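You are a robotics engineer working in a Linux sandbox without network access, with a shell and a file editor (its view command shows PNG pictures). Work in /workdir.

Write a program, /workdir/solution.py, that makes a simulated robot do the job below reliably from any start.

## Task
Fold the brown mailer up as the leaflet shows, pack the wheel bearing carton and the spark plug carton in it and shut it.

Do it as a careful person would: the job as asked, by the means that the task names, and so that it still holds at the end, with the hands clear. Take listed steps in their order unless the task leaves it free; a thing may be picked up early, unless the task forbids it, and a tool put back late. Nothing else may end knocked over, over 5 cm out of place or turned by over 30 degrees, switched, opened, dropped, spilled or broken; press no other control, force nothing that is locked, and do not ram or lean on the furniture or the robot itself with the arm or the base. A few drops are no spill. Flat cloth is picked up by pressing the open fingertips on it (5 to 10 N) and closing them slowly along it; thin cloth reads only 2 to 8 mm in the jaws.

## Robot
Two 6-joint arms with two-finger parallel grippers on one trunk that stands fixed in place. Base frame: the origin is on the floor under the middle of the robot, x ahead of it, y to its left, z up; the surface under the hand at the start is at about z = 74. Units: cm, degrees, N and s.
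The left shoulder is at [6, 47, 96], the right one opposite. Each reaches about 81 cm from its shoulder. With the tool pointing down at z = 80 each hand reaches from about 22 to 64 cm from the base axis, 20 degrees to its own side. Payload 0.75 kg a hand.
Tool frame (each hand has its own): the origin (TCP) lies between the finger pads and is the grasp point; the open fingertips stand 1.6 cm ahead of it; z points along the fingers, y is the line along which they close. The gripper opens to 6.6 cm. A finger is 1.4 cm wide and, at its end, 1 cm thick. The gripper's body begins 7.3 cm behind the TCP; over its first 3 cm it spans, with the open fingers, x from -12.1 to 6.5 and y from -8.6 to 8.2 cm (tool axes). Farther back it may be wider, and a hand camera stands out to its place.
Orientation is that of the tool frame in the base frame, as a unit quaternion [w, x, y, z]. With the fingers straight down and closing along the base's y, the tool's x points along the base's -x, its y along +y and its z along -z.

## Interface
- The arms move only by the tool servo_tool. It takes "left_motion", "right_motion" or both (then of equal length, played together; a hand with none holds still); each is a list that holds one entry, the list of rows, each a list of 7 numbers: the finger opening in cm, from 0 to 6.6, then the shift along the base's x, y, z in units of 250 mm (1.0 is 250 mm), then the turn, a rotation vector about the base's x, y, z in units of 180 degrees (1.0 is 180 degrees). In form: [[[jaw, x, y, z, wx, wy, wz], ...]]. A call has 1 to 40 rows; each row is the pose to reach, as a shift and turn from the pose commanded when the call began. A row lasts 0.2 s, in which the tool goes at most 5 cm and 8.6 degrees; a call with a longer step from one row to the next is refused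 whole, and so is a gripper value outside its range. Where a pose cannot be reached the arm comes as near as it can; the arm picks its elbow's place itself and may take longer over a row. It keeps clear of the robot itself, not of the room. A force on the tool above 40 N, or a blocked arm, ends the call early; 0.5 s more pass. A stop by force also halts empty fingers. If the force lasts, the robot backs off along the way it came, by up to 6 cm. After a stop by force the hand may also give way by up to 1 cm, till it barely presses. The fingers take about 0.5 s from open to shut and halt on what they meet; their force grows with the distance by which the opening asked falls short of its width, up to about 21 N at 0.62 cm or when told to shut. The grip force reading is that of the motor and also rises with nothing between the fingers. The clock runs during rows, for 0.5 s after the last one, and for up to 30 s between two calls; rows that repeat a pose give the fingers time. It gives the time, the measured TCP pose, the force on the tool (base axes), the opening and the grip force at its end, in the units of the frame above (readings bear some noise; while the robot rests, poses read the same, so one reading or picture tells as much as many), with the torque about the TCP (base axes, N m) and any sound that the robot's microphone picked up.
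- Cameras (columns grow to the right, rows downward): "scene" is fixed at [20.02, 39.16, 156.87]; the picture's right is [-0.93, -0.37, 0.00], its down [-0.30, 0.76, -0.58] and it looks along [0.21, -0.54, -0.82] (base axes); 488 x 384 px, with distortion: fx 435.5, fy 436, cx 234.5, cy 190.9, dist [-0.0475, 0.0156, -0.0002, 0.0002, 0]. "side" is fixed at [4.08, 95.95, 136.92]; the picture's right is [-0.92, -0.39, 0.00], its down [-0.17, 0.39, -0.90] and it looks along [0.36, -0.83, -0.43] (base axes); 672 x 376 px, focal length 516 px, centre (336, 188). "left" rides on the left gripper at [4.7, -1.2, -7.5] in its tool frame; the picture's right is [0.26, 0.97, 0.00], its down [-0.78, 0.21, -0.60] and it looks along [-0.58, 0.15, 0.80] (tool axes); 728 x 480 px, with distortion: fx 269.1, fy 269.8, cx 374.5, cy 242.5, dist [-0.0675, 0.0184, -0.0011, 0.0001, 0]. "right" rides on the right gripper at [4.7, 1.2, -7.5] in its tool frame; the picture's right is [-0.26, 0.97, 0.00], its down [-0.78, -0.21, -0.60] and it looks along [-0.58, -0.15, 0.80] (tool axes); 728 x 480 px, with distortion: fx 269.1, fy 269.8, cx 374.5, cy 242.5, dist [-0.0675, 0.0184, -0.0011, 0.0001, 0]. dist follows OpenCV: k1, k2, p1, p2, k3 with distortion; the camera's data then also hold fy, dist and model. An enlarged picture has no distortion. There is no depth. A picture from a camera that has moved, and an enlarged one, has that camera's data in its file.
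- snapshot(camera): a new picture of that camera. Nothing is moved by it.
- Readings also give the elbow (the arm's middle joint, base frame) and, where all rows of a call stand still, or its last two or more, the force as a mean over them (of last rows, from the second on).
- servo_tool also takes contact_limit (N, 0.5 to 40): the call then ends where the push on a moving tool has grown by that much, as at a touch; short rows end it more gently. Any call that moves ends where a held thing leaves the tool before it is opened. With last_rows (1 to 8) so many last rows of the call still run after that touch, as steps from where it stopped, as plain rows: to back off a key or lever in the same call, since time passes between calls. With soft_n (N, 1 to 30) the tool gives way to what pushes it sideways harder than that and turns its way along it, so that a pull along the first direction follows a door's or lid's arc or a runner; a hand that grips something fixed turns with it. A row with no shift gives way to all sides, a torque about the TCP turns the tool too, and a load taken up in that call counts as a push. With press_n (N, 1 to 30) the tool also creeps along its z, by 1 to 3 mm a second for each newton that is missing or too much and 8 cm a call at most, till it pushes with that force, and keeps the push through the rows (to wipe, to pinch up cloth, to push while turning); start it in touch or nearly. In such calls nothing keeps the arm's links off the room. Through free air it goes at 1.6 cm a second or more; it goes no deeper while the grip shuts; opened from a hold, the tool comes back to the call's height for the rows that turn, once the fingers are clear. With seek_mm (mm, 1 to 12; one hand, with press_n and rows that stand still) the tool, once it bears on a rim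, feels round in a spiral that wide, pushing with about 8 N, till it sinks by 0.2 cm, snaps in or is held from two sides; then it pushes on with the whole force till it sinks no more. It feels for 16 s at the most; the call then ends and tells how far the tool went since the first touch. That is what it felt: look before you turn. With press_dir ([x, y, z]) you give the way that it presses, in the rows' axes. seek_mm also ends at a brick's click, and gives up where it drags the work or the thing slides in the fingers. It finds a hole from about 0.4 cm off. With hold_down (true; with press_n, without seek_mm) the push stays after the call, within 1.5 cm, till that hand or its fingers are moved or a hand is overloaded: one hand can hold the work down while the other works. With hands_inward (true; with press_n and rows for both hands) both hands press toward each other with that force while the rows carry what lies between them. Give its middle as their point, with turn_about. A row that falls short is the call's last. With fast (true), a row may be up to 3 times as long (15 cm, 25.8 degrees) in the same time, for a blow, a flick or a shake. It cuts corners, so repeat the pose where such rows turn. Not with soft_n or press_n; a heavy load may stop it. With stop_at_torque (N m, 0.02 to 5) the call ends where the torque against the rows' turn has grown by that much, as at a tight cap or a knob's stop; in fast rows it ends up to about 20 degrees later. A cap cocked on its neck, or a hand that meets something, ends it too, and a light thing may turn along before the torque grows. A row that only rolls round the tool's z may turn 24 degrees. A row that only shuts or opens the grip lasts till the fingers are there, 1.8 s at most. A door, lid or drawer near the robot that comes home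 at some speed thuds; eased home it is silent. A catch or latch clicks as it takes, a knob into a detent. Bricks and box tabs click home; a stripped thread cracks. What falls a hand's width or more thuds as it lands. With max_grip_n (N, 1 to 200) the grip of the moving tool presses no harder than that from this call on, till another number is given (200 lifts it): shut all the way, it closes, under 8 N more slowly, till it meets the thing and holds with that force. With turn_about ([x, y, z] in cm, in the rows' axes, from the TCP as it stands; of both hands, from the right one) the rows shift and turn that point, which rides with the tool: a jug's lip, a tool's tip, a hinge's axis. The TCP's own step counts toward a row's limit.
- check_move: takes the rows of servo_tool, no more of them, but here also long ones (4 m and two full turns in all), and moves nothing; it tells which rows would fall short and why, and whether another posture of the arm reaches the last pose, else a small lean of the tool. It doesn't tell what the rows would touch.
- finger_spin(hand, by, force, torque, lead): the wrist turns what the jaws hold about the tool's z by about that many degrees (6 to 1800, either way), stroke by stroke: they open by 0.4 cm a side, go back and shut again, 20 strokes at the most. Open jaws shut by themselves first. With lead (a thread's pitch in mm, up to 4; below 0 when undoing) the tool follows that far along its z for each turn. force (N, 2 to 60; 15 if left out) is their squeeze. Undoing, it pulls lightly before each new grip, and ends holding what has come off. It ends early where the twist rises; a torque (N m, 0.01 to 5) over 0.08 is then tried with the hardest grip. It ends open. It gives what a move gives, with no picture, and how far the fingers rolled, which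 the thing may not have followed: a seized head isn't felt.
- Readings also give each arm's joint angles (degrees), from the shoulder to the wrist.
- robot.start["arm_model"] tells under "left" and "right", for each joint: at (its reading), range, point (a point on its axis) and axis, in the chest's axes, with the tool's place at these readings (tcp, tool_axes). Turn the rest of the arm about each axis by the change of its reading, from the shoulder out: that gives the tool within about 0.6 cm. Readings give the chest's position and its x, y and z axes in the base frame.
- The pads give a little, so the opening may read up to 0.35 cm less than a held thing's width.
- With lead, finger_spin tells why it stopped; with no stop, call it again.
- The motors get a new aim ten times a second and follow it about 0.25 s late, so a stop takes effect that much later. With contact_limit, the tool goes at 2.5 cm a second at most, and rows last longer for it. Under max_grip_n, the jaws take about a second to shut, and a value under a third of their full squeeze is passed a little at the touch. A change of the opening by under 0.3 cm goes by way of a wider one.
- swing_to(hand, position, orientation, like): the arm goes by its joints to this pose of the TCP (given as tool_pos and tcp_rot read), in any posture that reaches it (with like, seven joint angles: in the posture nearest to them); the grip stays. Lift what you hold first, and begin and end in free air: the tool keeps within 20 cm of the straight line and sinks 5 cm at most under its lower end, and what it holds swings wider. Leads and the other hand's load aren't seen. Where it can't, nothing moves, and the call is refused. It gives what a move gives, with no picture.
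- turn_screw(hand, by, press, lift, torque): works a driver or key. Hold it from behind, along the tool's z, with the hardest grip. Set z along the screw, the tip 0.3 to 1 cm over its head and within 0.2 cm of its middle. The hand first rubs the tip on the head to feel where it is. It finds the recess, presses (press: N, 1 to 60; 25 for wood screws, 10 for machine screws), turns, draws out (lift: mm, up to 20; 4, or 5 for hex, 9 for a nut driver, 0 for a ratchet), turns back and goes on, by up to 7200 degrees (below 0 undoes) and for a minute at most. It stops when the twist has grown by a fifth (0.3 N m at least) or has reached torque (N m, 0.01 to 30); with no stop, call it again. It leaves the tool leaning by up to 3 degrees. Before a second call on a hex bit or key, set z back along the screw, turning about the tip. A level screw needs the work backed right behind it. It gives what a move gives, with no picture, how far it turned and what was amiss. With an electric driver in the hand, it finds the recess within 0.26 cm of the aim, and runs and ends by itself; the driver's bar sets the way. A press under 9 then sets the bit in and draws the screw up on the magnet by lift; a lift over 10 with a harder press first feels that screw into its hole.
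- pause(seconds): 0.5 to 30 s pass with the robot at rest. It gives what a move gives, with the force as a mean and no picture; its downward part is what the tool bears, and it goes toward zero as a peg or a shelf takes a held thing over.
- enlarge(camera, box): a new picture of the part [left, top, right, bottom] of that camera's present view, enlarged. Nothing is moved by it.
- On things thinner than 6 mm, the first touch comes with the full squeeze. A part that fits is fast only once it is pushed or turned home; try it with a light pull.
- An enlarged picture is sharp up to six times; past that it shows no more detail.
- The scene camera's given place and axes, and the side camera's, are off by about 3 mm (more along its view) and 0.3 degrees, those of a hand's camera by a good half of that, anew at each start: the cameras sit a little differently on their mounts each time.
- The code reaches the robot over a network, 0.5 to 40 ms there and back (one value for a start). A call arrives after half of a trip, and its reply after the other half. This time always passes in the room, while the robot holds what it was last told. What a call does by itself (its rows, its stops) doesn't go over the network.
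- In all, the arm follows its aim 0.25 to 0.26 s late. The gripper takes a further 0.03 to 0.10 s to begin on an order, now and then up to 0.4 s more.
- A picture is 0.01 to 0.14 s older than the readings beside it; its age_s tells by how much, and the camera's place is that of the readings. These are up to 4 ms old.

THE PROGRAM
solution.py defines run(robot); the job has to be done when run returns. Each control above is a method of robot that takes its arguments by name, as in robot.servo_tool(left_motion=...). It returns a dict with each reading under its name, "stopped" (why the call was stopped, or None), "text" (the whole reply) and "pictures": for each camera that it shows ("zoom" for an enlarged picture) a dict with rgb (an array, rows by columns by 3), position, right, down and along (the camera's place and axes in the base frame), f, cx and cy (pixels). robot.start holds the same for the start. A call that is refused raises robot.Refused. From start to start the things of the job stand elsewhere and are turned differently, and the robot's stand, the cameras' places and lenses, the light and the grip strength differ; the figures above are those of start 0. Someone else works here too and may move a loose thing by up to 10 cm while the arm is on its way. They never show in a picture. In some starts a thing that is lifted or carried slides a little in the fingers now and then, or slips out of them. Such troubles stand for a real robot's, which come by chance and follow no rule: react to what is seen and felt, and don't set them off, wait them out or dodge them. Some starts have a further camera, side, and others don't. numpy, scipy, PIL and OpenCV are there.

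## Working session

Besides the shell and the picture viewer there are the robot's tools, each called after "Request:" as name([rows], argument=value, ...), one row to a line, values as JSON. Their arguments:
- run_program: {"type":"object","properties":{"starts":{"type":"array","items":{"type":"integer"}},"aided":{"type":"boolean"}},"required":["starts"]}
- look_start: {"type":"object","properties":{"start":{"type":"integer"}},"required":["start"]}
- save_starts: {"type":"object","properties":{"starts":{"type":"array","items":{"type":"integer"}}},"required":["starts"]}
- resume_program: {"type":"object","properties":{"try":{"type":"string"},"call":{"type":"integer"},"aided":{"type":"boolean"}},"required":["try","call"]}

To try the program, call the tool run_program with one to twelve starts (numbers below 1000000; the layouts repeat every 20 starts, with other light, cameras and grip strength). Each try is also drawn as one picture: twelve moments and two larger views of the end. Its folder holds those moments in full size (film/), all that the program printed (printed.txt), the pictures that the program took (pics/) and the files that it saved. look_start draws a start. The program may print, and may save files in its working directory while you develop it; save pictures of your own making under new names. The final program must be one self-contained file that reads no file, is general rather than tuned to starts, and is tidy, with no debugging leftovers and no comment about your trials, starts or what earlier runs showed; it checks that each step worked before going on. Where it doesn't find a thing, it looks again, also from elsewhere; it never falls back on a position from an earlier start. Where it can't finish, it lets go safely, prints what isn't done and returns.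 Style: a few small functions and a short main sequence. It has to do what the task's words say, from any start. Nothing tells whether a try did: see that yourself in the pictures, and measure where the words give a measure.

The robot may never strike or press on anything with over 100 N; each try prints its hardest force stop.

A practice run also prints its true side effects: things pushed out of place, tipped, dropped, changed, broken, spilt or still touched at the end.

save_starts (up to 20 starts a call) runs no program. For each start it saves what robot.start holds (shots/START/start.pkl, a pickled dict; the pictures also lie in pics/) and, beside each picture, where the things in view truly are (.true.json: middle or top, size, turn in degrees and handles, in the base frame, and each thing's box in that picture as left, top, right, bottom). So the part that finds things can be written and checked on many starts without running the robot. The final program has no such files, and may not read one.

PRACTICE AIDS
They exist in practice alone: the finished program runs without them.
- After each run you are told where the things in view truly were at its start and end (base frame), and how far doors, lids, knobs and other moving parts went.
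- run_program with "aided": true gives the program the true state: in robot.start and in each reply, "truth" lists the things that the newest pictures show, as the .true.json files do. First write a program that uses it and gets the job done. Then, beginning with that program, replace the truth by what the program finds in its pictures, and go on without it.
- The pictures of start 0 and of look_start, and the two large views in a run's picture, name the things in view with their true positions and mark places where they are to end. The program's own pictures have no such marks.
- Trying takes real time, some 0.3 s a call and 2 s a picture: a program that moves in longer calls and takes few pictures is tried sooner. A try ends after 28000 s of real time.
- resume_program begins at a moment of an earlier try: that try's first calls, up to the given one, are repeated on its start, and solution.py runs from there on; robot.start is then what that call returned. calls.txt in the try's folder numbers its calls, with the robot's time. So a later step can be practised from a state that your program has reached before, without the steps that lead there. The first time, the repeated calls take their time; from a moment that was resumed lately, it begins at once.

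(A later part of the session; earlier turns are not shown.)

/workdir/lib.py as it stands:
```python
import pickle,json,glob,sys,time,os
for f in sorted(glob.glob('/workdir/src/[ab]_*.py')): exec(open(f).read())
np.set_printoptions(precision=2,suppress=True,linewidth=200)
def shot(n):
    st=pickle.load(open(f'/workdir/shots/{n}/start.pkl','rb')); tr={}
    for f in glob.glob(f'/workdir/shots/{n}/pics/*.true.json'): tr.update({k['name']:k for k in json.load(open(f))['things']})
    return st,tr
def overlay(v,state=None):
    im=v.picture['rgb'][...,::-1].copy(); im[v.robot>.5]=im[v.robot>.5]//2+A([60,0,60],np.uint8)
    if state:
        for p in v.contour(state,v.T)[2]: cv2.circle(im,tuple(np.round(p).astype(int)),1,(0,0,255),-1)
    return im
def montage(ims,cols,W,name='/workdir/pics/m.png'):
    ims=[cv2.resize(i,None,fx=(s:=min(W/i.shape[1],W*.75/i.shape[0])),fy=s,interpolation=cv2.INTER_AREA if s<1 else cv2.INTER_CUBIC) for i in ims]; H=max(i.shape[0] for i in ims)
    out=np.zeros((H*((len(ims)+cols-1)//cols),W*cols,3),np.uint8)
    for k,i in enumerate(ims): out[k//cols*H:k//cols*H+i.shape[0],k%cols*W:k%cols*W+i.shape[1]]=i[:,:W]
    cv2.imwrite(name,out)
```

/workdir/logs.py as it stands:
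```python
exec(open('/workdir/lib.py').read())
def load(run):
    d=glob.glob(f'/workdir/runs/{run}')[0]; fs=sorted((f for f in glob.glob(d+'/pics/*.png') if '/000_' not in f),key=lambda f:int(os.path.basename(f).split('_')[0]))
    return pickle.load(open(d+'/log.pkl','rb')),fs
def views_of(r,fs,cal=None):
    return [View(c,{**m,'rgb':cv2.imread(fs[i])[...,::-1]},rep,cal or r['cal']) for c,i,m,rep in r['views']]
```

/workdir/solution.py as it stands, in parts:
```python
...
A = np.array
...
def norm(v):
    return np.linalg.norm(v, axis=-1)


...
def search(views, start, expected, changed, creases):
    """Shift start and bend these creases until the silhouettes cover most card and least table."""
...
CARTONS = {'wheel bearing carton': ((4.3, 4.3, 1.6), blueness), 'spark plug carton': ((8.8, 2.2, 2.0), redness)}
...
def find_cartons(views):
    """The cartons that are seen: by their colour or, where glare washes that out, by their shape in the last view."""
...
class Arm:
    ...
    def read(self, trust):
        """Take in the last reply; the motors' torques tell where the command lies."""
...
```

Request:
run_program(starts=[109], aided=true)

```text
start 109: the program ran to its end; ended at 336 s after 284 calls; force stops 0; side effects: none; picture: runs/069_start109/film.png
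truly, at the start (base frame, cm): brown mailer middle [32.7, 4.7, 74.1], turned -64.0 degrees; wheel bearing carton middle [53.9, -20.9, 74.8], turned -137.0 degrees; brown mailer inside top [33.0, 4.9, 74.2], turned -64.0 degrees; spark plug carton middle [30.4, -25.4, 75.0], turned 151.0 degrees; brown mailer front wall middle [25.9, 1.4, 74.1], turned to 0.0 degrees (shut 90.0, open 0.0); brown mailer left front ear middle [21.5, 10.7, 74.1], turned to -0.0 degrees (shut 90.0, open 0.0); brown mailer left outer wall middle [27.6, 15.1, 74.1], turned to -0.0 degrees (shut 90.0, open 0.0); brown mailer right front ear middle [30.6, -7.8, 74.1], turned to -0.0 degrees (shut 90.0, open 0.0); brown mailer back wall middle [39.4, 8.1, 74.1], turned to -0.0 degrees (shut 90.0, open 0.0); brown mailer right inner wall middle [40.5, -11.3, 74.1], turned to -0.0 degrees (shut 90.0, open 0.0); brown mailer right outer wall middle [37.8, -5.6, 74.1], turned to -0.0 degrees (shut 90.0, open 0.0); brown mailer left wall top middle [26.2, 17.9, 74.1], turned to -0.0 degrees (shut 90.0, open 0.0); brown mailer right wall top middle [39.2, -8.5, 74.1], turned to -0.0 degrees (shut 90.0, open 0.0); brown mailer left back ear middle [34.7, 17.2, 74.1], turned to 0.0 degrees (shut 90.0, open 0.0); brown mailer right back ear middle [43.8, -1.3, 74.1], turned to 0.0 degrees (shut 90.0, open 0.0); brown mailer left inner wall middle [24.8, 20.7, 74.1], turned to -0.0 degrees (shut 90.0, open 0.0)
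truly, at the end (base frame, cm): brown mailer middle [32.7, 4.7, 74.1], turned -64.0 degrees; wheel bearing carton middle [53.9, -20.9, 74.8], turned -137.0 degrees; brown mailer inside top [33.0, 4.9, 74.2], turned -64.0 degrees; spark plug carton middle [30.4, -25.4, 75.0], turned 151.0 degrees; brown mailer left back ear middle [34.7, 17.2, 74.1], turned to 0.0 degrees (shut 90.0, open 0.0); brown mailer left lid wing middle [41.8, 20.3, 74.1], turned to 0.0 degrees (shut 90.0, open 0.0); brown mailer left wall top middle [26.2, 17.9, 74.1], turned to -0.0 degrees (shut 90.0, open 0.0); brown mailer left outer wall middle [27.6, 15.1, 74.1], turned to -0.0 degrees (shut 90.0, open 0.0); brown mailer left inner wall middle [24.8, 20.7, 74.1], turned to -0.0 degrees (shut 90.0, open 0.0); brown mailer right inner wall middle [40.5, -11.3, 74.1], turned to -0.0 degrees (shut 90.0, open 0.0); brown mailer back wall middle [39.4, 8.1, 74.1], turned to -0.0 degrees (shut 90.0, open 0.0); brown mailer right wall top middle [39.2, -8.5, 74.1], turned to -0.0 degrees (shut 90.0, open 0.0); brown mailer right front ear middle [30.6, -7.8, 74.1], turned to -0.0 degrees (shut 90.0, open 0.0); brown mailer lid middle [46.1, 11.3, 74.1], turned to -0.0 degrees (shut 90.0, open 0.0); brown mailer left front ear middle [21.5, 10.7, 74.1], turned to -0.0 degrees (shut 90.0, open 0.0); brown mailer right outer wall middle [37.8, -5.6, 74.1], turned to -0.0 degrees (shut 90.0, open 0.0)
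truly, parts that move: brown mailer front wall turns from 90 (shut) to 0 (open) degrees: 0 at the start, 0 to 0 on the way, 0 at the end; brown mailer left front ear turns from 90 (shut) to 0 (open) degrees: -0 at the start, -0 to -0 on the way, -0 at the end; brown mailer left outer wall turns from 90 (shut) to 0 (open) degrees: -0 at the start, -0 to -0 on the way, -0 at the end; brown mailer right front ear turns from 90 (shut) to 0 (open) degrees: -0 at the start, -0 to -0 on the way, -0 at the end; brown mailer back wall turns from 90 (shut) to 0 (open) degrees: -0 at the start, -0 to -0 on the way, -0 at the end; brown mailer right inner wall turns from 90 (shut) to 0 (open) degrees: -0 at the start, -0 to -0 on the way, -0 at the end; brown mailer right outer wall turns from 90 (shut) to 0 (open) degrees: -0 at the start, -0 to -0 on the way, -0 at the end; brown mailer left wall top turns from 90 (shut) to 0 (open) degrees: -0 at the start, -0 to -0 on the way, -0 at the end
earing carton, pack spark plug carton, fold tuck -1, fold wing -1, fold wing 1, shut, square front
```

```bash
cd /workdir && cp dev2/final_c/solution.txt solution.py; grep -v '^\s*$' runs/069_start109/printed.txt | cut -c1-190 | grep -v TEXT | head -24
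```

```text
===== 0 survey[] call 0 t0
  survey error [ 0.91 -0.02  0.02]
  # survey 0.8994901 0.99 33.59 4.7 -63.71 {'left': array([-0.14,  0.05, -0.31,  0.42, -2.17, -1.11]), 'right': array([ 0.68,  0.02, -0.08, -1.04, -3.51,  2.13]), 'scene mount': array([ 0.07
===== 1 set_aside['wheel bearing carton'] call 36 t56
  cartons wheel [18.  1.] e42.8,-12 s0.59 !  spark [ 31.4 -25.3] e0.2,1 s0.96  
  cartons wheel [17.5  2.2] e43.9,-15 s0.59 !  spark [ 31.4 -25.3] e0.2,1 s0.66  
  cartons wheel [18.  1.] e42.9,-10 s0.59 !  spark [ 31.4 -25.3] e0.2,2 s0.98  
  cartons wheel [17.4  2.4] e44.1,-13 s0.60 !  spark [ 31.4 -25.3] e0.2,2 s0.83  
  # gripped wheel bearing carton 0.0
set aside wheel bearing carton: the carton is not in the fingers
  look a97 t109 [] x=33.6 y=4.7 yaw=-64 
===== 1 set_aside['wheel bearing carton'] call 79 t109
  cartons wheel [18.  1.] e42.8,-8 s0.59 !  spark [ 31.4 -25.3] e0.2,1 s0.99  
  cartons wheel [17.4  2.4] e44.1,-13 s0.59 !  spark [ 31.4 -25.3] e0.2,3 s0.66  
  cartons wheel [18.  1.] e42.8,-8 s0.59 !  spark [ 31.4 -25.3] e0.2,1 s0.99  
  cartons wheel [21.9 -1.2] e38.4,35 s0.61 !  spark [ 31.4 -25.3] e0.2,2 s0.79  
  cartons wheel [19.4  4.6] e43.6,-35 s0.60 !  spark [ 31.4 -25.4] e0.1,1 s0.74  
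  cartons wheel [20.3 -2.2] e39.3,-11 s0.56 !  spark [ 31.4 -25.2] e0.2,1 s0.62  
  cartons wheel [17.3  2.4] e44.2,-12 s0.59 !  spark [ 31.4 -25.3] e0.1,1 s0.89  
set aside wheel bearing carton: the wheel bearing carton keeps moving
  look a98 t160 []  
===== 1 set_aside['wheel bearing carton'] call 123 t160
  cartons wheel [18.  1.] e42.8,-10 s0.59 !  spark [ 31.4 -25.3] e0.2,1 s0.99  
  cartons wheel [18.  -0.2] e42.2,35 s0.57 !  spark [ 31.4 -25.3] e0.2,2 s0.66  
```

```bash
cd /workdir && cmp solution.py dev2/final_c/solution.txt && echo "solution = final C"; nproc; cat > dev2/cf.py <<'EOF'
"""carton finder over recorded looks: python3 dev2/cf.py out.pkl"""
exec(open('/workdir/logs.py').read())
import multiprocessing as mp
cv2.setNumThreads(1)
def records(d):
    run=os.path.basename(d)
    try:
        L,fs=load(run); off=A([float(x) for x in re.search(r'survey error \[(.*?)\]',open(d+'/printed.txt').read())[1].split()])
    except Exception: return
    n=0
    for i,r in enumerate(L):
        if r['kind']=='cartons' and 'found' in r and len(r['cartons'])==2:
            n+=1
            if n<=10: yield run,i,r,fs,off
def one(d):
    out=[]
    for run,i,r,fs,off in records(d):
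        V=views_of(r,fs); t0=time.process_time(); found=find_cartons(V); t0=time.process_time()-t0
        target=next((k for k in CARTONS if k in r['step']),None)
        for name in CARTONS:
            t=r['cartons'][name]; c=found.get(name); true=A(t['centre'][:2])+off[:2]
            out.append(dict(run=run,i=i,name=name,target=name==target,step=r['step'][:4],far=V[-1].T[2,3]>100,true=true,z=t['centre'][2],time=t0,
                            at=c and c.middle[:2],err=c and norm(c.middle[:2]-true),score=c and c.score,n=len(V)))
    return out
if __name__=='__main__':
    ds=[os.path.dirname(f) for f in sorted(glob.glob('/workdir/runs/0[56]*/log.pkl'))]
    ds=list({d.split('start')[1]:d for d in ds}.values())
    with mp.Pool(2) as p: R=sum(p.map(one,ds,1),[])
    pickle.dump(R,open(sys.argv[1],'wb')); print(len(ds),len(R),np.mean([r['time'] for r in R]))
EOF
time timeout 560 python3 dev2/cf.py cf_old.pkl
```

```text
solution = final C
2
52 950 0.5874450453473689
real	3m0.615s
user	5m27.739s
sys	0m20.787s
```

```bash
cd /workdir; ls; wc -l src/*.py solution.py; cmp solution.py dev2/final_c/solution.txt && echo same
```

```text
__pycache__
cf_old.pkl
d.sh
dev
dev2
dry.py
ed.py
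ends.py
final.sh
geo.py
lib.py
logs.py
mk.sh
mont.py
odd.sh
p.sh
pics
plot.py
pr.sh
q.sh
r.sh
reachmap.py
rect.py
runs
shots
solution.py
src
start0
t.py
t1.py
top.py
top2.py
   218 src/a_geometry.py
   378 src/b_vision.py
   194 src/c_motion.py
    61 src/d_things.py
   687 src/e_steps.py
    62 src/f_main.py
  1581 solution.py
  3181 total
same
```

```bash
cd /workdir; cat dev2/cf.py; grep -n "def " src/b_vision.py src/e_steps.py
```

```text
"""carton finder over recorded looks: python3 dev2/cf.py out.pkl"""
exec(open('/workdir/logs.py').read())
import multiprocessing as mp
cv2.setNumThreads(1)
def records(d):
    run=os.path.basename(d)
    try:
        L,fs=load(run); off=A([float(x) for x in re.search(r'survey error \[(.*?)\]',open(d+'/printed.txt').read())[1].split()])
    except Exception: return
    n=0
    for i,r in enumerate(L):
        if r['kind']=='cartons' and 'found' in r and len(r['cartons'])==2:
            n+=1
            if n<=10: yield run,i,r,fs,off
def one(d):
    out=[]
    for run,i,r,fs,off in records(d):
        V=views_of(r,fs); t0=time.process_time(); found=find_cartons(V); t0=time.process_time()-t0
        target=next((k for k in CARTONS if k in r['step']),None)
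        for name in CARTONS:
            t=r['cartons'][name]; c=found.get(name); true=A(t['centre'][:2])+off[:2]
            out.append(dict(run=run,i=i,name=name,target=name==target,step=r['step'][:4],far=V[-1].T[2,3]>100,true=true,z=t['centre'][2],time=t0,
                            at=c and c.middle[:2],err=c and norm(c.middle[:2]-true),score=c and c.score,n=len(V)))
    return out
if __name__=='__main__':
    ds=[os.path.dirname(f) for f in sorted(glob.glob('/workdir/runs/0[56]*/log.pkl'))]
    ds=list({d.split('start')[1]:d for d in ds}.values())
    with mp.Pool(2) as p: R=sum(p.map(one,ds,1),[])
    pickle.dump(R,open(sys.argv[1],'wb')); print(len(ds),len(R),np.mean([r['time'] for r in R]))
src/b_vision.py:9:def reading(reply, hand):
src/b_vision.py:16:def sample(image, xy):
src/b_vision.py:23:def cardness(rgb):
src/b_vision.py:28:def new_calibration():
src/b_vision.py:37:    def __init__(self, camera, picture, reply, cal):
src/b_vision.py:47:    def pose(self, cal):
src/b_vision.py:53:    def update(self, cal):
src/b_vision.py:63:    def project(self, points, T=None):
src/b_vision.py:74:    def rays(self, pixels):
src/b_vision.py:81:    def robot_mask(self, cal):
src/b_vision.py:102:    def render(self, room, T=None, scale=1):
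src/b_vision.py:114:    def contour(self, state, T):
src/b_vision.py:130:    def match(self, state, T, reach):
src/b_vision.py:147:    def pixel_size(self, point):
src/b_vision.py:151:def fit(views, known, spread, reaches):
src/b_vision.py:158:    def varied(x):
src/b_vision.py:162:    def misses(x, found):
src/b_vision.py:185:def search(views, start, expected, changed, creases):
src/b_vision.py:190:    def score(state):
src/b_vision.py:196:    def shifted(x, y, turn):
src/b_vision.py:199:    def angles(name):
src/b_vision.py:215:def measure(views, expected, cal, changed):
src/b_vision.py:217:    def refine(state, reaches=(12, 6, 3)):
src/b_vision.py:231:def ear_stands_out(view, state, name):
src/b_vision.py:235:    def contrast(angle):
src/b_vision.py:245:def table_grid(xs, ys, height=0):
src/b_vision.py:251:def find_blank(views):
src/b_vision.py:267:def learn_colours(views, state, cal):
src/b_vision.py:282:def calibrate(views, state, cal):
src/b_vision.py:299:def blueness(rgb):
src/b_vision.py:303:def redness(rgb):
src/b_vision.py:311:def carton_marks(view, tint, ground):
src/b_vision.py:319:def carton_score(views, marks, size, poses):
src/b_vision.py:337:def fit_carton(views, name, spot):
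src/b_vision.py:348:def spot_carton(views, name):
src/b_vision.py:359:def pale_spots(view):
src/b_vision.py:370:def find_cartons(views):
src/e_steps.py:5:def survey(cell, box):
src/e_steps.py:31:def gap(points, carton):
src/e_steps.py:37:def best_grasp(carton, others, target, choices):
src/e_steps.py:53:def look_for(cell, name):
src/e_steps.py:63:def look_closely(cell, name, carton):
src/e_steps.py:69:def locate(cell, name):
src/e_steps.py:84:def pick(cell, cartons, name, target, choices):
src/e_steps.py:105:def check_grip(arm):
src/e_steps.py:110:def set_down(arm, p, play):
src/e_steps.py:117:def set_aside(cell, box, name):
src/e_steps.py:123:    def room(spot):
src/e_steps.py:137:def packed(cell, box, name):
src/e_steps.py:144:def pack(cell, box, name):
src/e_steps.py:174:def hold(arm, box, u, v, depth, R, over=5):
src/e_steps.py:183:def drag_plan(box, turn):
src/e_steps.py:192:    def way(hand, track):
src/e_steps.py:198:    def cost(pair):
src/e_steps.py:205:def align(cell, box, tolerance=2):
src/e_steps.py:207:    def raised(poses, height):
src/e_steps.py:232:def scoop(hinge, out, axes, angle, radius, tilt, jaw):
src/e_steps.py:238:def bend_handle(cell, box):
src/e_steps.py:259:def handle_pose(box, back, wing, jaw, tip=0):
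src/e_steps.py:266:def take_handle(arm, box):
src/e_steps.py:274:def loosen_front(cell, box):
src/e_steps.py:291:def raise_front(cell, box):
src/e_steps.py:293:    def axes(lean):
src/e_steps.py:296:    def under(angle, radius, jaw):
src/e_steps.py:300:    def pinch(angle, jaw=0):
src/e_steps.py:332:def against(T, u, v, R):
src/e_steps.py:337:def raise_back(cell, box):
src/e_steps.py:339:    def swung(angle, jaw):
src/e_steps.py:342:    def pressed(angle):
src/e_steps.py:378:def release(cell, box):
src/e_steps.py:388:def clamp(cell, box, s):
src/e_steps.py:390:    def pose(front):
src/e_steps.py:414:def centre(cell, box):
src/e_steps.py:422:def ear_is_in(cell, box, s, f):
src/e_steps.py:430:def fold_ear(cell, box, s, f):
src/e_steps.py:432:    def pose(angle):
src/e_steps.py:454:def raise_side(cell, box, s):
src/e_steps.py:456:    def under(angle, radius):
src/e_steps.py:480:def astride(box, s, u, height, jaw, **angles):
src/e_steps.py:486:def straighten(cell, box, s):
src/e_steps.py:506:def side_pose(box, s, u, z, tilt, jaw):
src/e_steps.py:513:def latch(cell, box, s):
src/e_steps.py:528:def press_top(cell, box, s):
src/e_steps.py:541:def side_way(box, s):
src/e_steps.py:555:def roll_side(cell, box, s):
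src/e_steps.py:578:def fold_tuck(cell, box, s):
src/e_steps.py:580:    def pose(angle, jaw=0):
src/e_steps.py:598:def fold_wing(cell, box, s):
src/e_steps.py:618:def on_tuck(box, lid, tuck, jaw=3.9):
src/e_steps.py:626:def on_lid(box, lid, jaw=6.6, tilt=0):
src/e_steps.py:633:def tuck_in(cell, box):
src/e_steps.py:656:def over_lid(cell, box, tilt=0):
src/e_steps.py:663:def press_lid(cell, box, poses):
src/e_steps.py:677:def shut(cell, box):
src/e_steps.py:683:def square_front(cell, box):
```

```bash
cd /workdir; sed -n 240,378p src/b_vision.py; sed -n 1,172p src/e_steps.py; cat src/f_main.py src/d_things.py
```

```text
        return np.nan_to_num(np.minimum(np.ptp(shade, axis=1) / .2, 1), nan=.5).mean()

    return max(map(contrast, range(-10, 66, 3))) > max(map(contrast, range(77, 108, 3))) + .35


def table_grid(xs, ys, height=0):
    """Points over a part of the table, half a centimetre apart."""
    x, y = np.meshgrid(np.arange(*xs, .5), np.arange(*ys, .5))
    return np.stack([x, y, np.full(x.shape, TABLE + height)], -1)


def find_blank(views):
    """Search the table for the flat blank; returns its state and the share of it that was seen."""
    ground, votes = table_grid((0, 85), (-50, 50)), 0
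    for view in views:
        evidence = np.maximum(2 * view.card - 1, view.robot - 1)
        votes = votes + np.nan_to_num(sample(evidence, view.project(ground))) * ((ground - view.T[:3, 3]) @ view.T[:3, 2] > 1)
    votes, best = np.clip(votes, -1, 1).astype('f'), (-1e9,)
    for yaw in range(-180, 180, 3):
        corners, shape = in_room({'x': 27, 'y': 27, 'yaw': yaw}, EDGE)[:, :2] * 2, np.zeros((109, 109), 'f')
        for i in range(len(PANELS)):
            cv2.fillPoly(shape, [np.round(corners[EDGE_PANEL == i]).astype(np.int32)], 1)
        score = cv2.filter2D(votes, -1, shape, borderType=cv2.BORDER_CONSTANT) / shape.sum()
        best = max(best, (score.max(), *ground.reshape(-1, 3)[score.argmax(), :2], yaw))
    return dict(dict.fromkeys(CREASES, 0.0), x=best[1], y=best[2], yaw=float(best[3])), best[0]


def learn_colours(views, state, cal):
    """Note for each camera how table and card look in it."""
    for camera in {view.camera for view in views}:
        table, card = [], []
        for view in (v for v in views if v.camera == camera):
            mask, colour, free = view.render(outlines(state)), cardness(view.rgb), view.robot == 0
            table.append(colour[free & (cv2.dilate(mask, np.ones((25, 25))) > cv2.dilate(mask, np.ones((7, 7))))])
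            card.append(colour[free & (cv2.erode(mask, np.ones((5, 5))) > 0)])
        table, card = np.concatenate(table), np.concatenate(card)
        if min(len(table), len(card)) > 200 and np.median(card) > np.median(table) + .04:
            cal[camera + ' colours'] = (np.median(table), np.median(card))
    for view in views:
        view.update(cal)


def calibrate(views, state, cal):
    """Fit the joints' and cameras' errors to pictures of the flat blank; returns the state and how well all agree."""
    spread = {'x': 2, 'y': 2, 'yaw': 4}
    for camera in sorted({view.camera for view in views}):
        spread[camera + ' mount'] = np.full(6, .15 if camera in SIDE else .3)
        if camera in SIDE:
            spread[camera] = A([.6, .5, .5, 1.8, 1.8, 2.5])
    for reaches in ((40, 30, 20, 12), (12, 6, 4, 3)):
        known, agreement = fit(views, {**cal, **state}, spread, reaches)
        state = {key: known[key] for key in state}
        cal.update({key: known[key] for key in new_calibration()})
        for view in views:
            view.update(cal)
        learn_colours(views, state, cal)
    return state, agreement


def blueness(rgb):
    return np.clip((rgb[..., 2] - rgb[..., 0]) / (rgb.sum(-1) + 25) / .08 - 1, 0, 1)


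def redness(rgb):
    red, green, blue = np.moveaxis(rgb, -1, 0)
    return np.clip((red - green - np.maximum(green - blue, 0)) / (rgb.sum(-1) + 25) / .08 - .6, 0, 1)


CARTONS = {'wheel bearing carton': ((4.3, 4.3, 1.6), blueness), 'spark plug carton': ((8.8, 2.2, 2.0), redness)}


def carton_marks(view, tint, ground):
    """How much each pixel stands out from the table at these points, by a carton's colour or by being pale."""
    pale = np.where(view.robot > 0, np.nan, np.log(view.rgb.min(-1) + 15))
    around = sample(pale, view.project(ground))
    table = np.nanmedian(around) if np.isfinite(around).any() else np.inf
    return np.minimum(2 * tint(view.rgb) + np.maximum((pale - table) / .15 - .8, 0), 1)


def carton_score(views, marks, size, poses):
    """For each pose (x, y, yaw) of a carton: how well the marked pixels fill its outline, and its top's edges show."""
    half, height = A(size[:2]) / 2, size[2]
    rim, out = map(A, zip(*[((side + t * side[::-1]) * half, side) for side in A([(-1, 0), (1, 0), (0, -1), (0, 1)])
                            for t in np.linspace(-.85, .85, int(half @ abs(side[::-1])) + 3)]))
    points = np.concatenate([np.c_[rim + d * out, np.full(len(rim), TABLE + z)] for z in (height, 0) for d in (-.2, .2)])
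    (x, y, _), (c, s) = points.T, cs(poses[:, 2:])
    room = np.stack(np.broadcast_arrays(poses[:, :1] + c * x - s * y, poses[:, 1:2] + s * x + c * y, points[:, 2]), -1)
    scores = []
    for view, mark in zip(views, marks):
        pixels = view.project(room)
        inner, outer, *_ = np.split(np.log(sample(view.rgb, pixels) + 15), 4, 1)
        top, beside_top, foot, beside_foot = np.split(sample(mark, pixels), 4, 1)
        each = np.minimum(norm(inner - outer), .4) + (top + foot - np.minimum(beside_top, beside_foot)) / 2
        scores.append(np.nan_to_num(each, nan=.5).mean(1))
    return np.average(scores, 0, [min(.06 / view.pixel_size(room[0, 0]), 1) ** .5 for view in views])


def fit_carton(views, name, spot):
    """The place near spot where a carton fits the pictures best."""
    (size, tint), ground, pose = CARTONS[name], table_grid(*CARTON_AREA), spot * [1, 1, 0]
    marks = [carton_marks(view, tint, ground[norm(ground[..., :2] - pose[:2]) < 9]) for view in views]
    for shift, turn, n in ((3.5, 90, 15), (3, 15, 13), (.5, 8, 7), (.15, 3, 7)):
        poses = pose + A(list(product(*(np.linspace(-d, d, n) for d in (shift, shift, turn)))))
        scores = carton_score(views, marks, size, poses)
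        pose = poses[scores.argmax()]
    return Carton(A([*pose[:2], TABLE]), pose[2], size, scores.max())


def spot_carton(views, name):
    """The place where a carton's colour shows most, or None."""
    size, tint = CARTONS[name]
    ground, votes = table_grid(*CARTON_AREA, size[2]), 0
    for view in views:
        pixels = view.project(ground)
        votes = votes + np.nan_to_num(np.maximum(sample(tint(view.rgb), pixels) - .15, -.15) * (1 - sample(view.robot, pixels)))
    votes = cv2.GaussianBlur(votes, (0, 0), 2.2)
    return ground.reshape(-1, 3)[votes.argmax()] if votes.max() > .15 else None


def pale_spots(view):
    """The places of the three most striking small pale things on the table."""
    ground = table_grid(*CARTON_AREA, 1.8)
    votes = np.nan_to_num(sample(carton_marks(view, blueness, table_grid((22, 60), (-40, -15))), view.project(ground)))
    votes = cv2.GaussianBlur(votes, (0, 0), 3) - cv2.GaussianBlur(votes, (0, 0), 9)
    for _ in range(3):
        spot = ground.reshape(-1, 3)[votes.argmax()]
        votes[norm(ground - spot) < 6] = 0
        yield spot


def find_cartons(views):
    """The cartons that are seen: by their colour or, where glare washes that out, by their shape in the last view."""
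    cartons = {name: fit_carton(views, name, spot) for name in CARTONS if (spot := spot_carton(views, name)) is not None}
    for spot in pale_spots(views[-1]) if len(cartons) < len(CARTONS) else ():
        fits = {name: fit_carton(views[-1:], name, spot) for name in CARTONS}
        name = max(fits, key=lambda key: fits[key].score)
        if fits[name].score > .95 and all(norm(other.middle - fits[name].middle) > 3 for other in cartons.values()):
            cartons.setdefault(name, fits[name])
    return cartons


# Getting ready

def survey(cell, box):
    """Find the blank, and learn from pictures of it how far the arms and the cameras are off."""
    for arm in cell.arm.values():
        arm.watch()
    views = cell.views()
    box.state, seen = find_blank(views)
    if seen < .25:
        raise Failed('the mailer was not found')
    middle = np.clip(box.at(0, 3.5), [35, -3, TABLE], [40, 3, TABLE])
    stations = (-4, 8, 8, -8, -80), (6, 0, 9, 25, -60), (0, -5, 14, 35, 20), (7, 6, 15, 10, 80), (-5, 2, 8, 20, 100)
    for s, arm in cell.arm.items():
        for x, y, z, lean, roll in stations:
            p = middle + [x, -s * y, z]
            arm.travel(p, natural(arm.hand, p, lean) @ rz(s * roll), 6.6)
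            views.append(cell.view(arm.hand))
        arm.watch()
    box.state, agreement = calibrate(views + cell.views(box.at(0, 3.5)), box.state, cell.cal)
    report('survey', seen, agreement, box.state['x'], box.state['y'], box.state['yaw'], cell.cal)  #dev
    for arm in cell.arm.values():
        arm.reset()
    if agreement < .7:
        raise Failed('the pictures of the blank do not agree')


# The cartons

def gap(points, carton):
    """The least distance of points from a carton's footprint."""
    local = abs((points - carton.middle) @ rz(carton.yaw)) - A(carton.size) / 2
    return norm(np.maximum(local[..., :2], 0)).min()


def best_grasp(carton, others, target, choices):
    """The grasp pose and the pose that sets the carton down at target; choices are tool axes for the latter."""
    length, width, _ = carton.size
    finger = A([(x, y * side, 0) for x in (-1, 1) for y in (width / 2, width / 2 + 2.2) for side in (-1, 1)])
    ways = (range(0, 360, 90), [0], [0]) if length == width else ((0, 180), (0, -length / 4, length / 4), (0, -18, 18))
    options = []
    for axes, turn, shift, roll, height in product(choices, *ways, (.45, .9)):
        heading, yaw = rz(np.degrees(np.arctan2(-axes[0, 1], axes[1, 1]))), rz(carton.yaw + turn)
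        offset = A([shift, 0, height + .7 * bulge(axes) + abs(roll) / 30])
        grasp, rest = (carton.middle + yaw @ offset, yaw @ rx(roll) @ heading.T @ axes), (target + heading @ offset, axes)
        room = min([gap(grasp[0] + finger @ yaw.T, other) for other in others] + [.6])
        effort = strain('right', *grasp, width + 2.2) + strain('right', *rest, width + 2)
        options.append((effort + 2 * (1 + axes[2, 2]) + abs(shift) / 4 + abs(roll) / 6 + height - 20 * room, grasp, rest))
    return min(options, key=lambda option: option[0])[1:]


def look_for(cell, name):
    """The cartons that are seen from above the table's right side, the named one among them."""
    for x, y in ((42, -30), (32, -24), (50, -24), (40, -38)):
        cell.right.travel(A([x, y, TABLE + 23]), frame(-UP, [0, -1, 0]), 6.6, 23)
        cartons = find_cartons(cell.views(A([x, y + 6, TABLE]), 22, ['right']))
        if name in cartons:
            return cartons
    raise Failed(f'the {name} was not found')


def look_closely(cell, name, carton):
    """A carton as it is seen from the hand above it."""
    views = cell.views(carton.middle, 14, ['right'])
    return find_cartons(views).get(name) or fit_carton(views, name, carton.middle)


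def locate(cell, name):
    """Look for a carton; where the robot's stand leaves no room to grip it, first drag it away by its top."""
    arm, cartons, R = cell.right, look_for(cell, name), frame([-.6, 0, -1], [-1, 0, 0])
    if cartons[name].middle[0] > 23.8:
        return cartons
    arm.travel(cartons[name].middle + 8 * UP, R, 6.6, 8)
    carton = look_closely(cell, name, cartons[name])
    top = carton.middle + carton.size[2] * UP + .6 * R[:, 0]
    arm.go((top + 3 * UP, R, 0))
    arm.touch(top, .5)
    arm.work(A([27.5, top[1] - 2, top[2] - .5]), step=.8)
    arm.go(arm.goal[0] + 7 * UP)
    return look_for(cell, name)


def pick(cell, cartons, name, target, choices):
    """Grip and lift a carton; returns the pose that sets it down."""
    arm, carton = cell.right, cartons[name]
    others = [other for key, other in cartons.items() if key != name]
    for _ in range(4):
        (p, R), rest = best_grasp(carton, others, target, choices)
        arm.travel(p + 7 * UP, R, 6.6, 8)
        planned, carton = carton, look_closely(cell, name, carton)
        if norm(carton.middle - planned.middle) < 1.5:
            (p, R), rest = best_grasp(carton, others, target, choices)
            arm.travel(p + 3 * UP, R, min(carton.size[1] + 2.2, 6.6))
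            arm.reach(p)
            arm.load = carton.size[1], p, R
            arm.grip(0)
            arm.go(p + 3 * UP, step=.7)
            report('gripped', name, arm.opening)  #dev
            check_grip(arm)
            return rest
    raise Failed(f'the {name} keeps moving')


def check_grip(arm):
    if abs(arm.opening - arm.load[0]) > .6:
        raise Failed('the carton is not in the fingers')


def set_down(arm, p, play):
    """Lower the carton to p and open the fingers by play."""
    arm.go(p, step=.7)
    arm.grip(min(arm.load[0] + play, 6.6))
    arm.load = None


def set_aside(cell, box, name):
    """Put a carton where the mailer will not touch it."""
    arm, blank, cartons = cell.right, in_room(box.state, EDGE), locate(cell, name)
    size = cartons[name].size
    spots = [A([x, -27, TABLE + .1]) for x in ((28, 55, 47) if size[0] < 5 else (47, 55, 29))]

    def room(spot):
        rim = A([spot + [x * size[0] / 2, y * (size[1] / 2 + 2), 0] for x in (-1, -.5, 0, .5, 1) for y in (-1, 0, 1)])
        return min([gap(blank, Carton(spot, 0, size)), 1.5] + [gap(rim, other) for key, other in cartons.items() if key != name])

    choices = [ry(lean) @ frame(-UP, [x, 0, 0]) for lean in range(-30, 31, 10) for x in (-1, 1)]
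    p, R = pick(cell, cartons, name, max(spots, key=room), choices)
    arm.travel(p + 2.5 * UP, R, 0, 3.5)
    check_grip(arm)
    set_down(arm, p, 2)
    arm.go(p + 7 * UP)
    if gap(p, look_for(cell, name)[name]) > 2:
        raise Failed(f'the {name} does not lie where it was put')


def packed(cell, box, name):
    """Whether a carton is seen inside the mailer."""
    for arm in cell.arm.values():
        arm.watch()
    return box.holds(spot_carton(cell.views(box.at(0, 0), 14), name))


def pack(cell, box, name):
    """Set a carton into the mailer, with the hand leaning clear of the open lid."""
    arm, long = cell.right, CARTONS[name][0][0] > 5
    centre(cell, box)
    if packed(cell, box, name):
        return
    u, v, z, turn, tilt = (-2.4, 1.7, 2.1, 4, [29, 0, 0]) if long else (4.2, -.6, 1.1, 0, [0, -18, 0])
    R = rz(turn) @ (frame(box.way(-.15, 0, -1), box.way(1, 0, 0)) if long else frame(box.way(0, .2, -1), box.way(0, 1, 0)))
    p, R = pick(cell, locate(cell, name), name, box.at(u, v, z), [R])
    R, before = rot(rz(box['yaw']) @ tilt) @ R, box.panel('base')
    arm.go(A([arm.goal[0][0], -28, TABLE + 5]), A([31, -28, TABLE + 5]), step=3)
    arm.travel(box.at(22, -6, 8.5), R, 0)
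    if box.look() > 4:
        raise Failed('the mailer has been moved')
    shift = box.panel('base') @ np.linalg.inv(before)
    p, R = apply(shift, p), shift[:3, :3] @ R
    above = p + (7.4 - z) * UP - box.way(0, 1, 0) * (2.6 if long else 1.2)
    arm.go((above, R))
    check_grip(arm)
    set_down(arm, p, .5)
    peek('placed')  #dev
    arm.go(above, above + box.way(1, -.3, .3) * 14, step=1.5)
    arm.watch()
    box.look()
    if not packed(cell, box, name):
        raise Failed(f'the {name} is not in the mailer')


# The flat blank


# The job

def put_back(arm):
    """Return a held carton to where it was picked up."""
    _, p, R = arm.load
    arm.travel(A([31, -28, TABLE + 8]), arm.goal[1], 0, 9)
    arm.travel(p + 3 * UP, R, 0, 5)
    set_down(arm, p, 2)


def stand_clear(arm, height):
    """Open the fingers, rise to a height above the table and go to the side."""
    if norm(arm.goal[0] - arm.aside) > .1:
        arm.withdraw(6, min(arm.opening + 2.5, 6.6))
        arm.go(np.maximum(arm.goal[0], [-np.inf, -np.inf, TABLE + height]), max_grip_n=200)
    arm.watch()


def let_go(cell, box):
    """Free both hands and look at what there is."""
    for arm in cell.arm.values():
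        if arm.load and arm.opening > 1.5:
            with suppress(Failed):
                put_back(arm)
        for _ in range(3):
            with suppress(Failed):
                stand_clear(arm, 22 if box.state.get('back', 0) > 30 else 10)
                break
    box.holder, cell.right.load = 0, None
    if box.state:
        with suppress(Failed):
            box.look_around()


def describe(step, *arguments):
    return ' '.join([step.__name__.replace('_', ' '), *map(str, arguments)])


STEPS = [(survey,), *((set_aside, name) for name in CARTONS), (align, .8),
         (raise_front,), (raise_back,), *((fold_ear, s, f) for s in (1, -1) for f in (1, -1)),
         (raise_side, -1), (roll_side, -1), (raise_side, 1), (roll_side, 1),
         *((pack, name) for name in CARTONS),
         (fold_tuck, -1), (fold_wing, -1), (fold_wing, 1), (shut,), (square_front,)]


def run(robot):
    cell = Cell(robot)
    box = Mailer(cell)
    for number, (step, *arguments) in enumerate(STEPS):
        for _ in range(6):
            try:
                step(cell, box, *arguments)
                break
            except Failed as trouble:
                print(f'{describe(step, *arguments)}: {trouble}')
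                let_go(cell, box)
        else:
            print('Not done:', ', '.join(describe(*rest) for rest in STEPS[number:]))
            return
    print('The mailer is packed and shut.')


# The things

HOME, HEADING = A([35.2, 0, TABLE]), -90    # where both hands reach all of the flat blank


class Mailer:
    """Where the mailer is, how far its creases are bent, and the side of the hand that holds it (0: none)."""

    def __init__(self, cell):
        self.cell, self.state, self.holder, self.clicks_before = cell, {}, 0, {}

    def __getitem__(self, key):
        return self.state[key]

    def way(self, *direction):
        """A direction in mailer coordinates, in the room."""
        return rz(self['yaw']) @ unit(direction)

    def at(self, u, v, z=0):
        """A point in mailer coordinates, in the room."""
        return A([self['x'], self['y'], TABLE]) + rz(self['yaw']) @ [u, v, z]

    def panel(self, name, **angles):
        """A panel's transform, with some creases at other angles."""
        return place({**self.state, **angles})[name]

    def holds(self, point):
        return point is not None and (abs((point - self.at(0, 0)) @ rz(self['yaw'])) < [8.5, 5.5, 3]).all()

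    def look(self, changes=()):
        """Measure the state anew, given what is expected to have changed; returns how far the mailer had moved."""
        self.state.update(changes)
        hands, flat = [hand for s, hand in HAND.items() if s != self.holder], self['back'] < 30
        before = A([self.at(-9, 0), self.at(9, 0)])
        self.measure(self.cell.views(self.at(0, 3.5, 0 if flat else 7), 27 if flat else 21, hands), changes)
        return norm(A([self.at(-9, 0), self.at(9, 0)]) - before).max()

    def look_around(self):
        """Measure the whole state anew, from several places if need be; both hands must be free."""
        views = []
        for shift in ([0, 0, 0], [9, 0, 2], [-7, 0, 2]):
            for arm in self.cell.arm.values():
                arm.go(arm.aside + shift, step=3)
            views += self.cell.views()
            with suppress(Failed):
                return self.measure(views, CREASES)
            if self['back'] < 30:
                self.state.update({key: value for key, value in find_blank(views)[0].items() if key not in CREASES})
        self.measure(views, CREASES)

    def measure(self, views, changed):
        state, agreement = measure(views, self.state, self.cell.cal, changed)
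        if agreement < .55:
            raise Failed('the mailer is not seen well enough')
        self.state = state

    def require(self, name, low, high=180):
        if not low <= self[name] <= high:
            raise Failed(f'the {name} crease stands at {self[name]:.0f} degrees')
```

```bash
cd /workdir; cat > dev2/cfa.py <<'E'
import pickle,sys,numpy as np
R=pickle.load(open(sys.argv[1],'rb'))
for far in (True,False):
  for tgt in (True,False):
    S=[r for r in R if r['far']==far and r['target']==tgt]
    good=[r for r in S if r['err'] is not None and r['err']<1.0]
    mid=[r for r in S if r['err'] is not None and 1.0<=r['err']<2]
    bad=[r for r in S if r['err'] is not None and r['err']>=2]
    none=[r for r in S if r['err'] is None]
    print('far',far,'target',tgt,len(S),'good',len(good),'mid',len(mid),'bad',len(bad),'none',len(none))
    if good: print('   good scores pct',np.round(np.percentile([r['score'] for r in good],[0,2,5,10,25,50,90]),2))
    if tgt:
      for r in mid+bad+none:
        print('     ',r['run'],r['i'],r['name'][:5],r['step'],np.round(r['true'],1),round(r['z'],1),r['at'] if r['at'] is None else np.round(r['at'],1),r['score'] and round(r['score'],2),r['n'])
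    else:
      print('     bad scores',np.round(sorted(r['score'] for r in bad),2))
E
python3 dev2/cfa.py cf_old.pkl
```

```text
far True target True 320 good 313 mid 0 bad 5 none 2
   good scores pct [0.59 0.71 0.74 0.79 0.87 0.96 1.19]
      066_start87 4 spark set_ [ 52.2 -22.8] 75.0 [ 54.1 -22.3] 0.54 3
      069_start109 1 wheel set_ [ 54.8 -20.9] 74.8 [18.  1.] 0.59 3
      069_start109 3 wheel set_ [ 54.8 -20.9] 74.8 [18.  1.] 0.59 3
      069_start109 6 wheel set_ [ 54.8 -20.9] 74.8 [18.  1.] 0.59 3
      069_start109 8 wheel set_ [ 54.8 -20.9] 74.8 [18.  1.] 0.59 3
      052_start25 1 wheel set_ [ 26.4 -16.9] 74.8 None None 3
      052_start25 2 wheel set_ [ 26.4 -16.9] 74.8 None None 3
far True target False 338 good 328 mid 1 bad 2 none 7
   good scores pct [0.53 0.63 0.71 0.75 0.88 0.96 1.17]
     bad scores [0.53 0.7 ]
far False target True 137 good 128 mid 1 bad 8 none 0
   good scores pct [0.67 0.82 0.83 0.88 0.96 1.03 1.17]
      062_start83 5 spark set_ [ 29.6 -27.2] 75.0 [ 27.8 -27.2] 0.69 3
      050_start35 3 wheel set_ [ 42.6 -30.8] 74.8 [ 38.5 -27.6] 0.5 3
      066_start87 5 spark set_ [ 52.2 -22.8] 75.0 [ 50.3 -17.2] 0.6 3
      069_start109 2 wheel set_ [ 54.8 -20.9] 74.8 [17.5  2.2] 0.59 3
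      069_start109 4 wheel set_ [ 54.8 -20.9] 74.8 [17.4  2.4] 0.6 3
      069_start109 7 wheel set_ [ 54.8 -20.9] 74.8 [17.4  2.4] 0.59 3
      069_start109 9 wheel set_ [ 54.8 -20.9] 74.8 [21.9 -1.2] 0.61 3
      069_start109 10 wheel set_ [ 54.8 -20.9] 74.8 [19.4  4.6] 0.6 3
      069_start109 11 wheel set_ [ 54.8 -20.9] 74.8 [20.3 -2.2] 0.56 3
far False target False 155 good 107 mid 3 bad 7 none 38
   good scores pct [0.54 0.57 0.58 0.61 0.69 0.78 0.98]
     bad scores [0.54 0.54 0.58 0.59 0.61 0.62 0.99]
```

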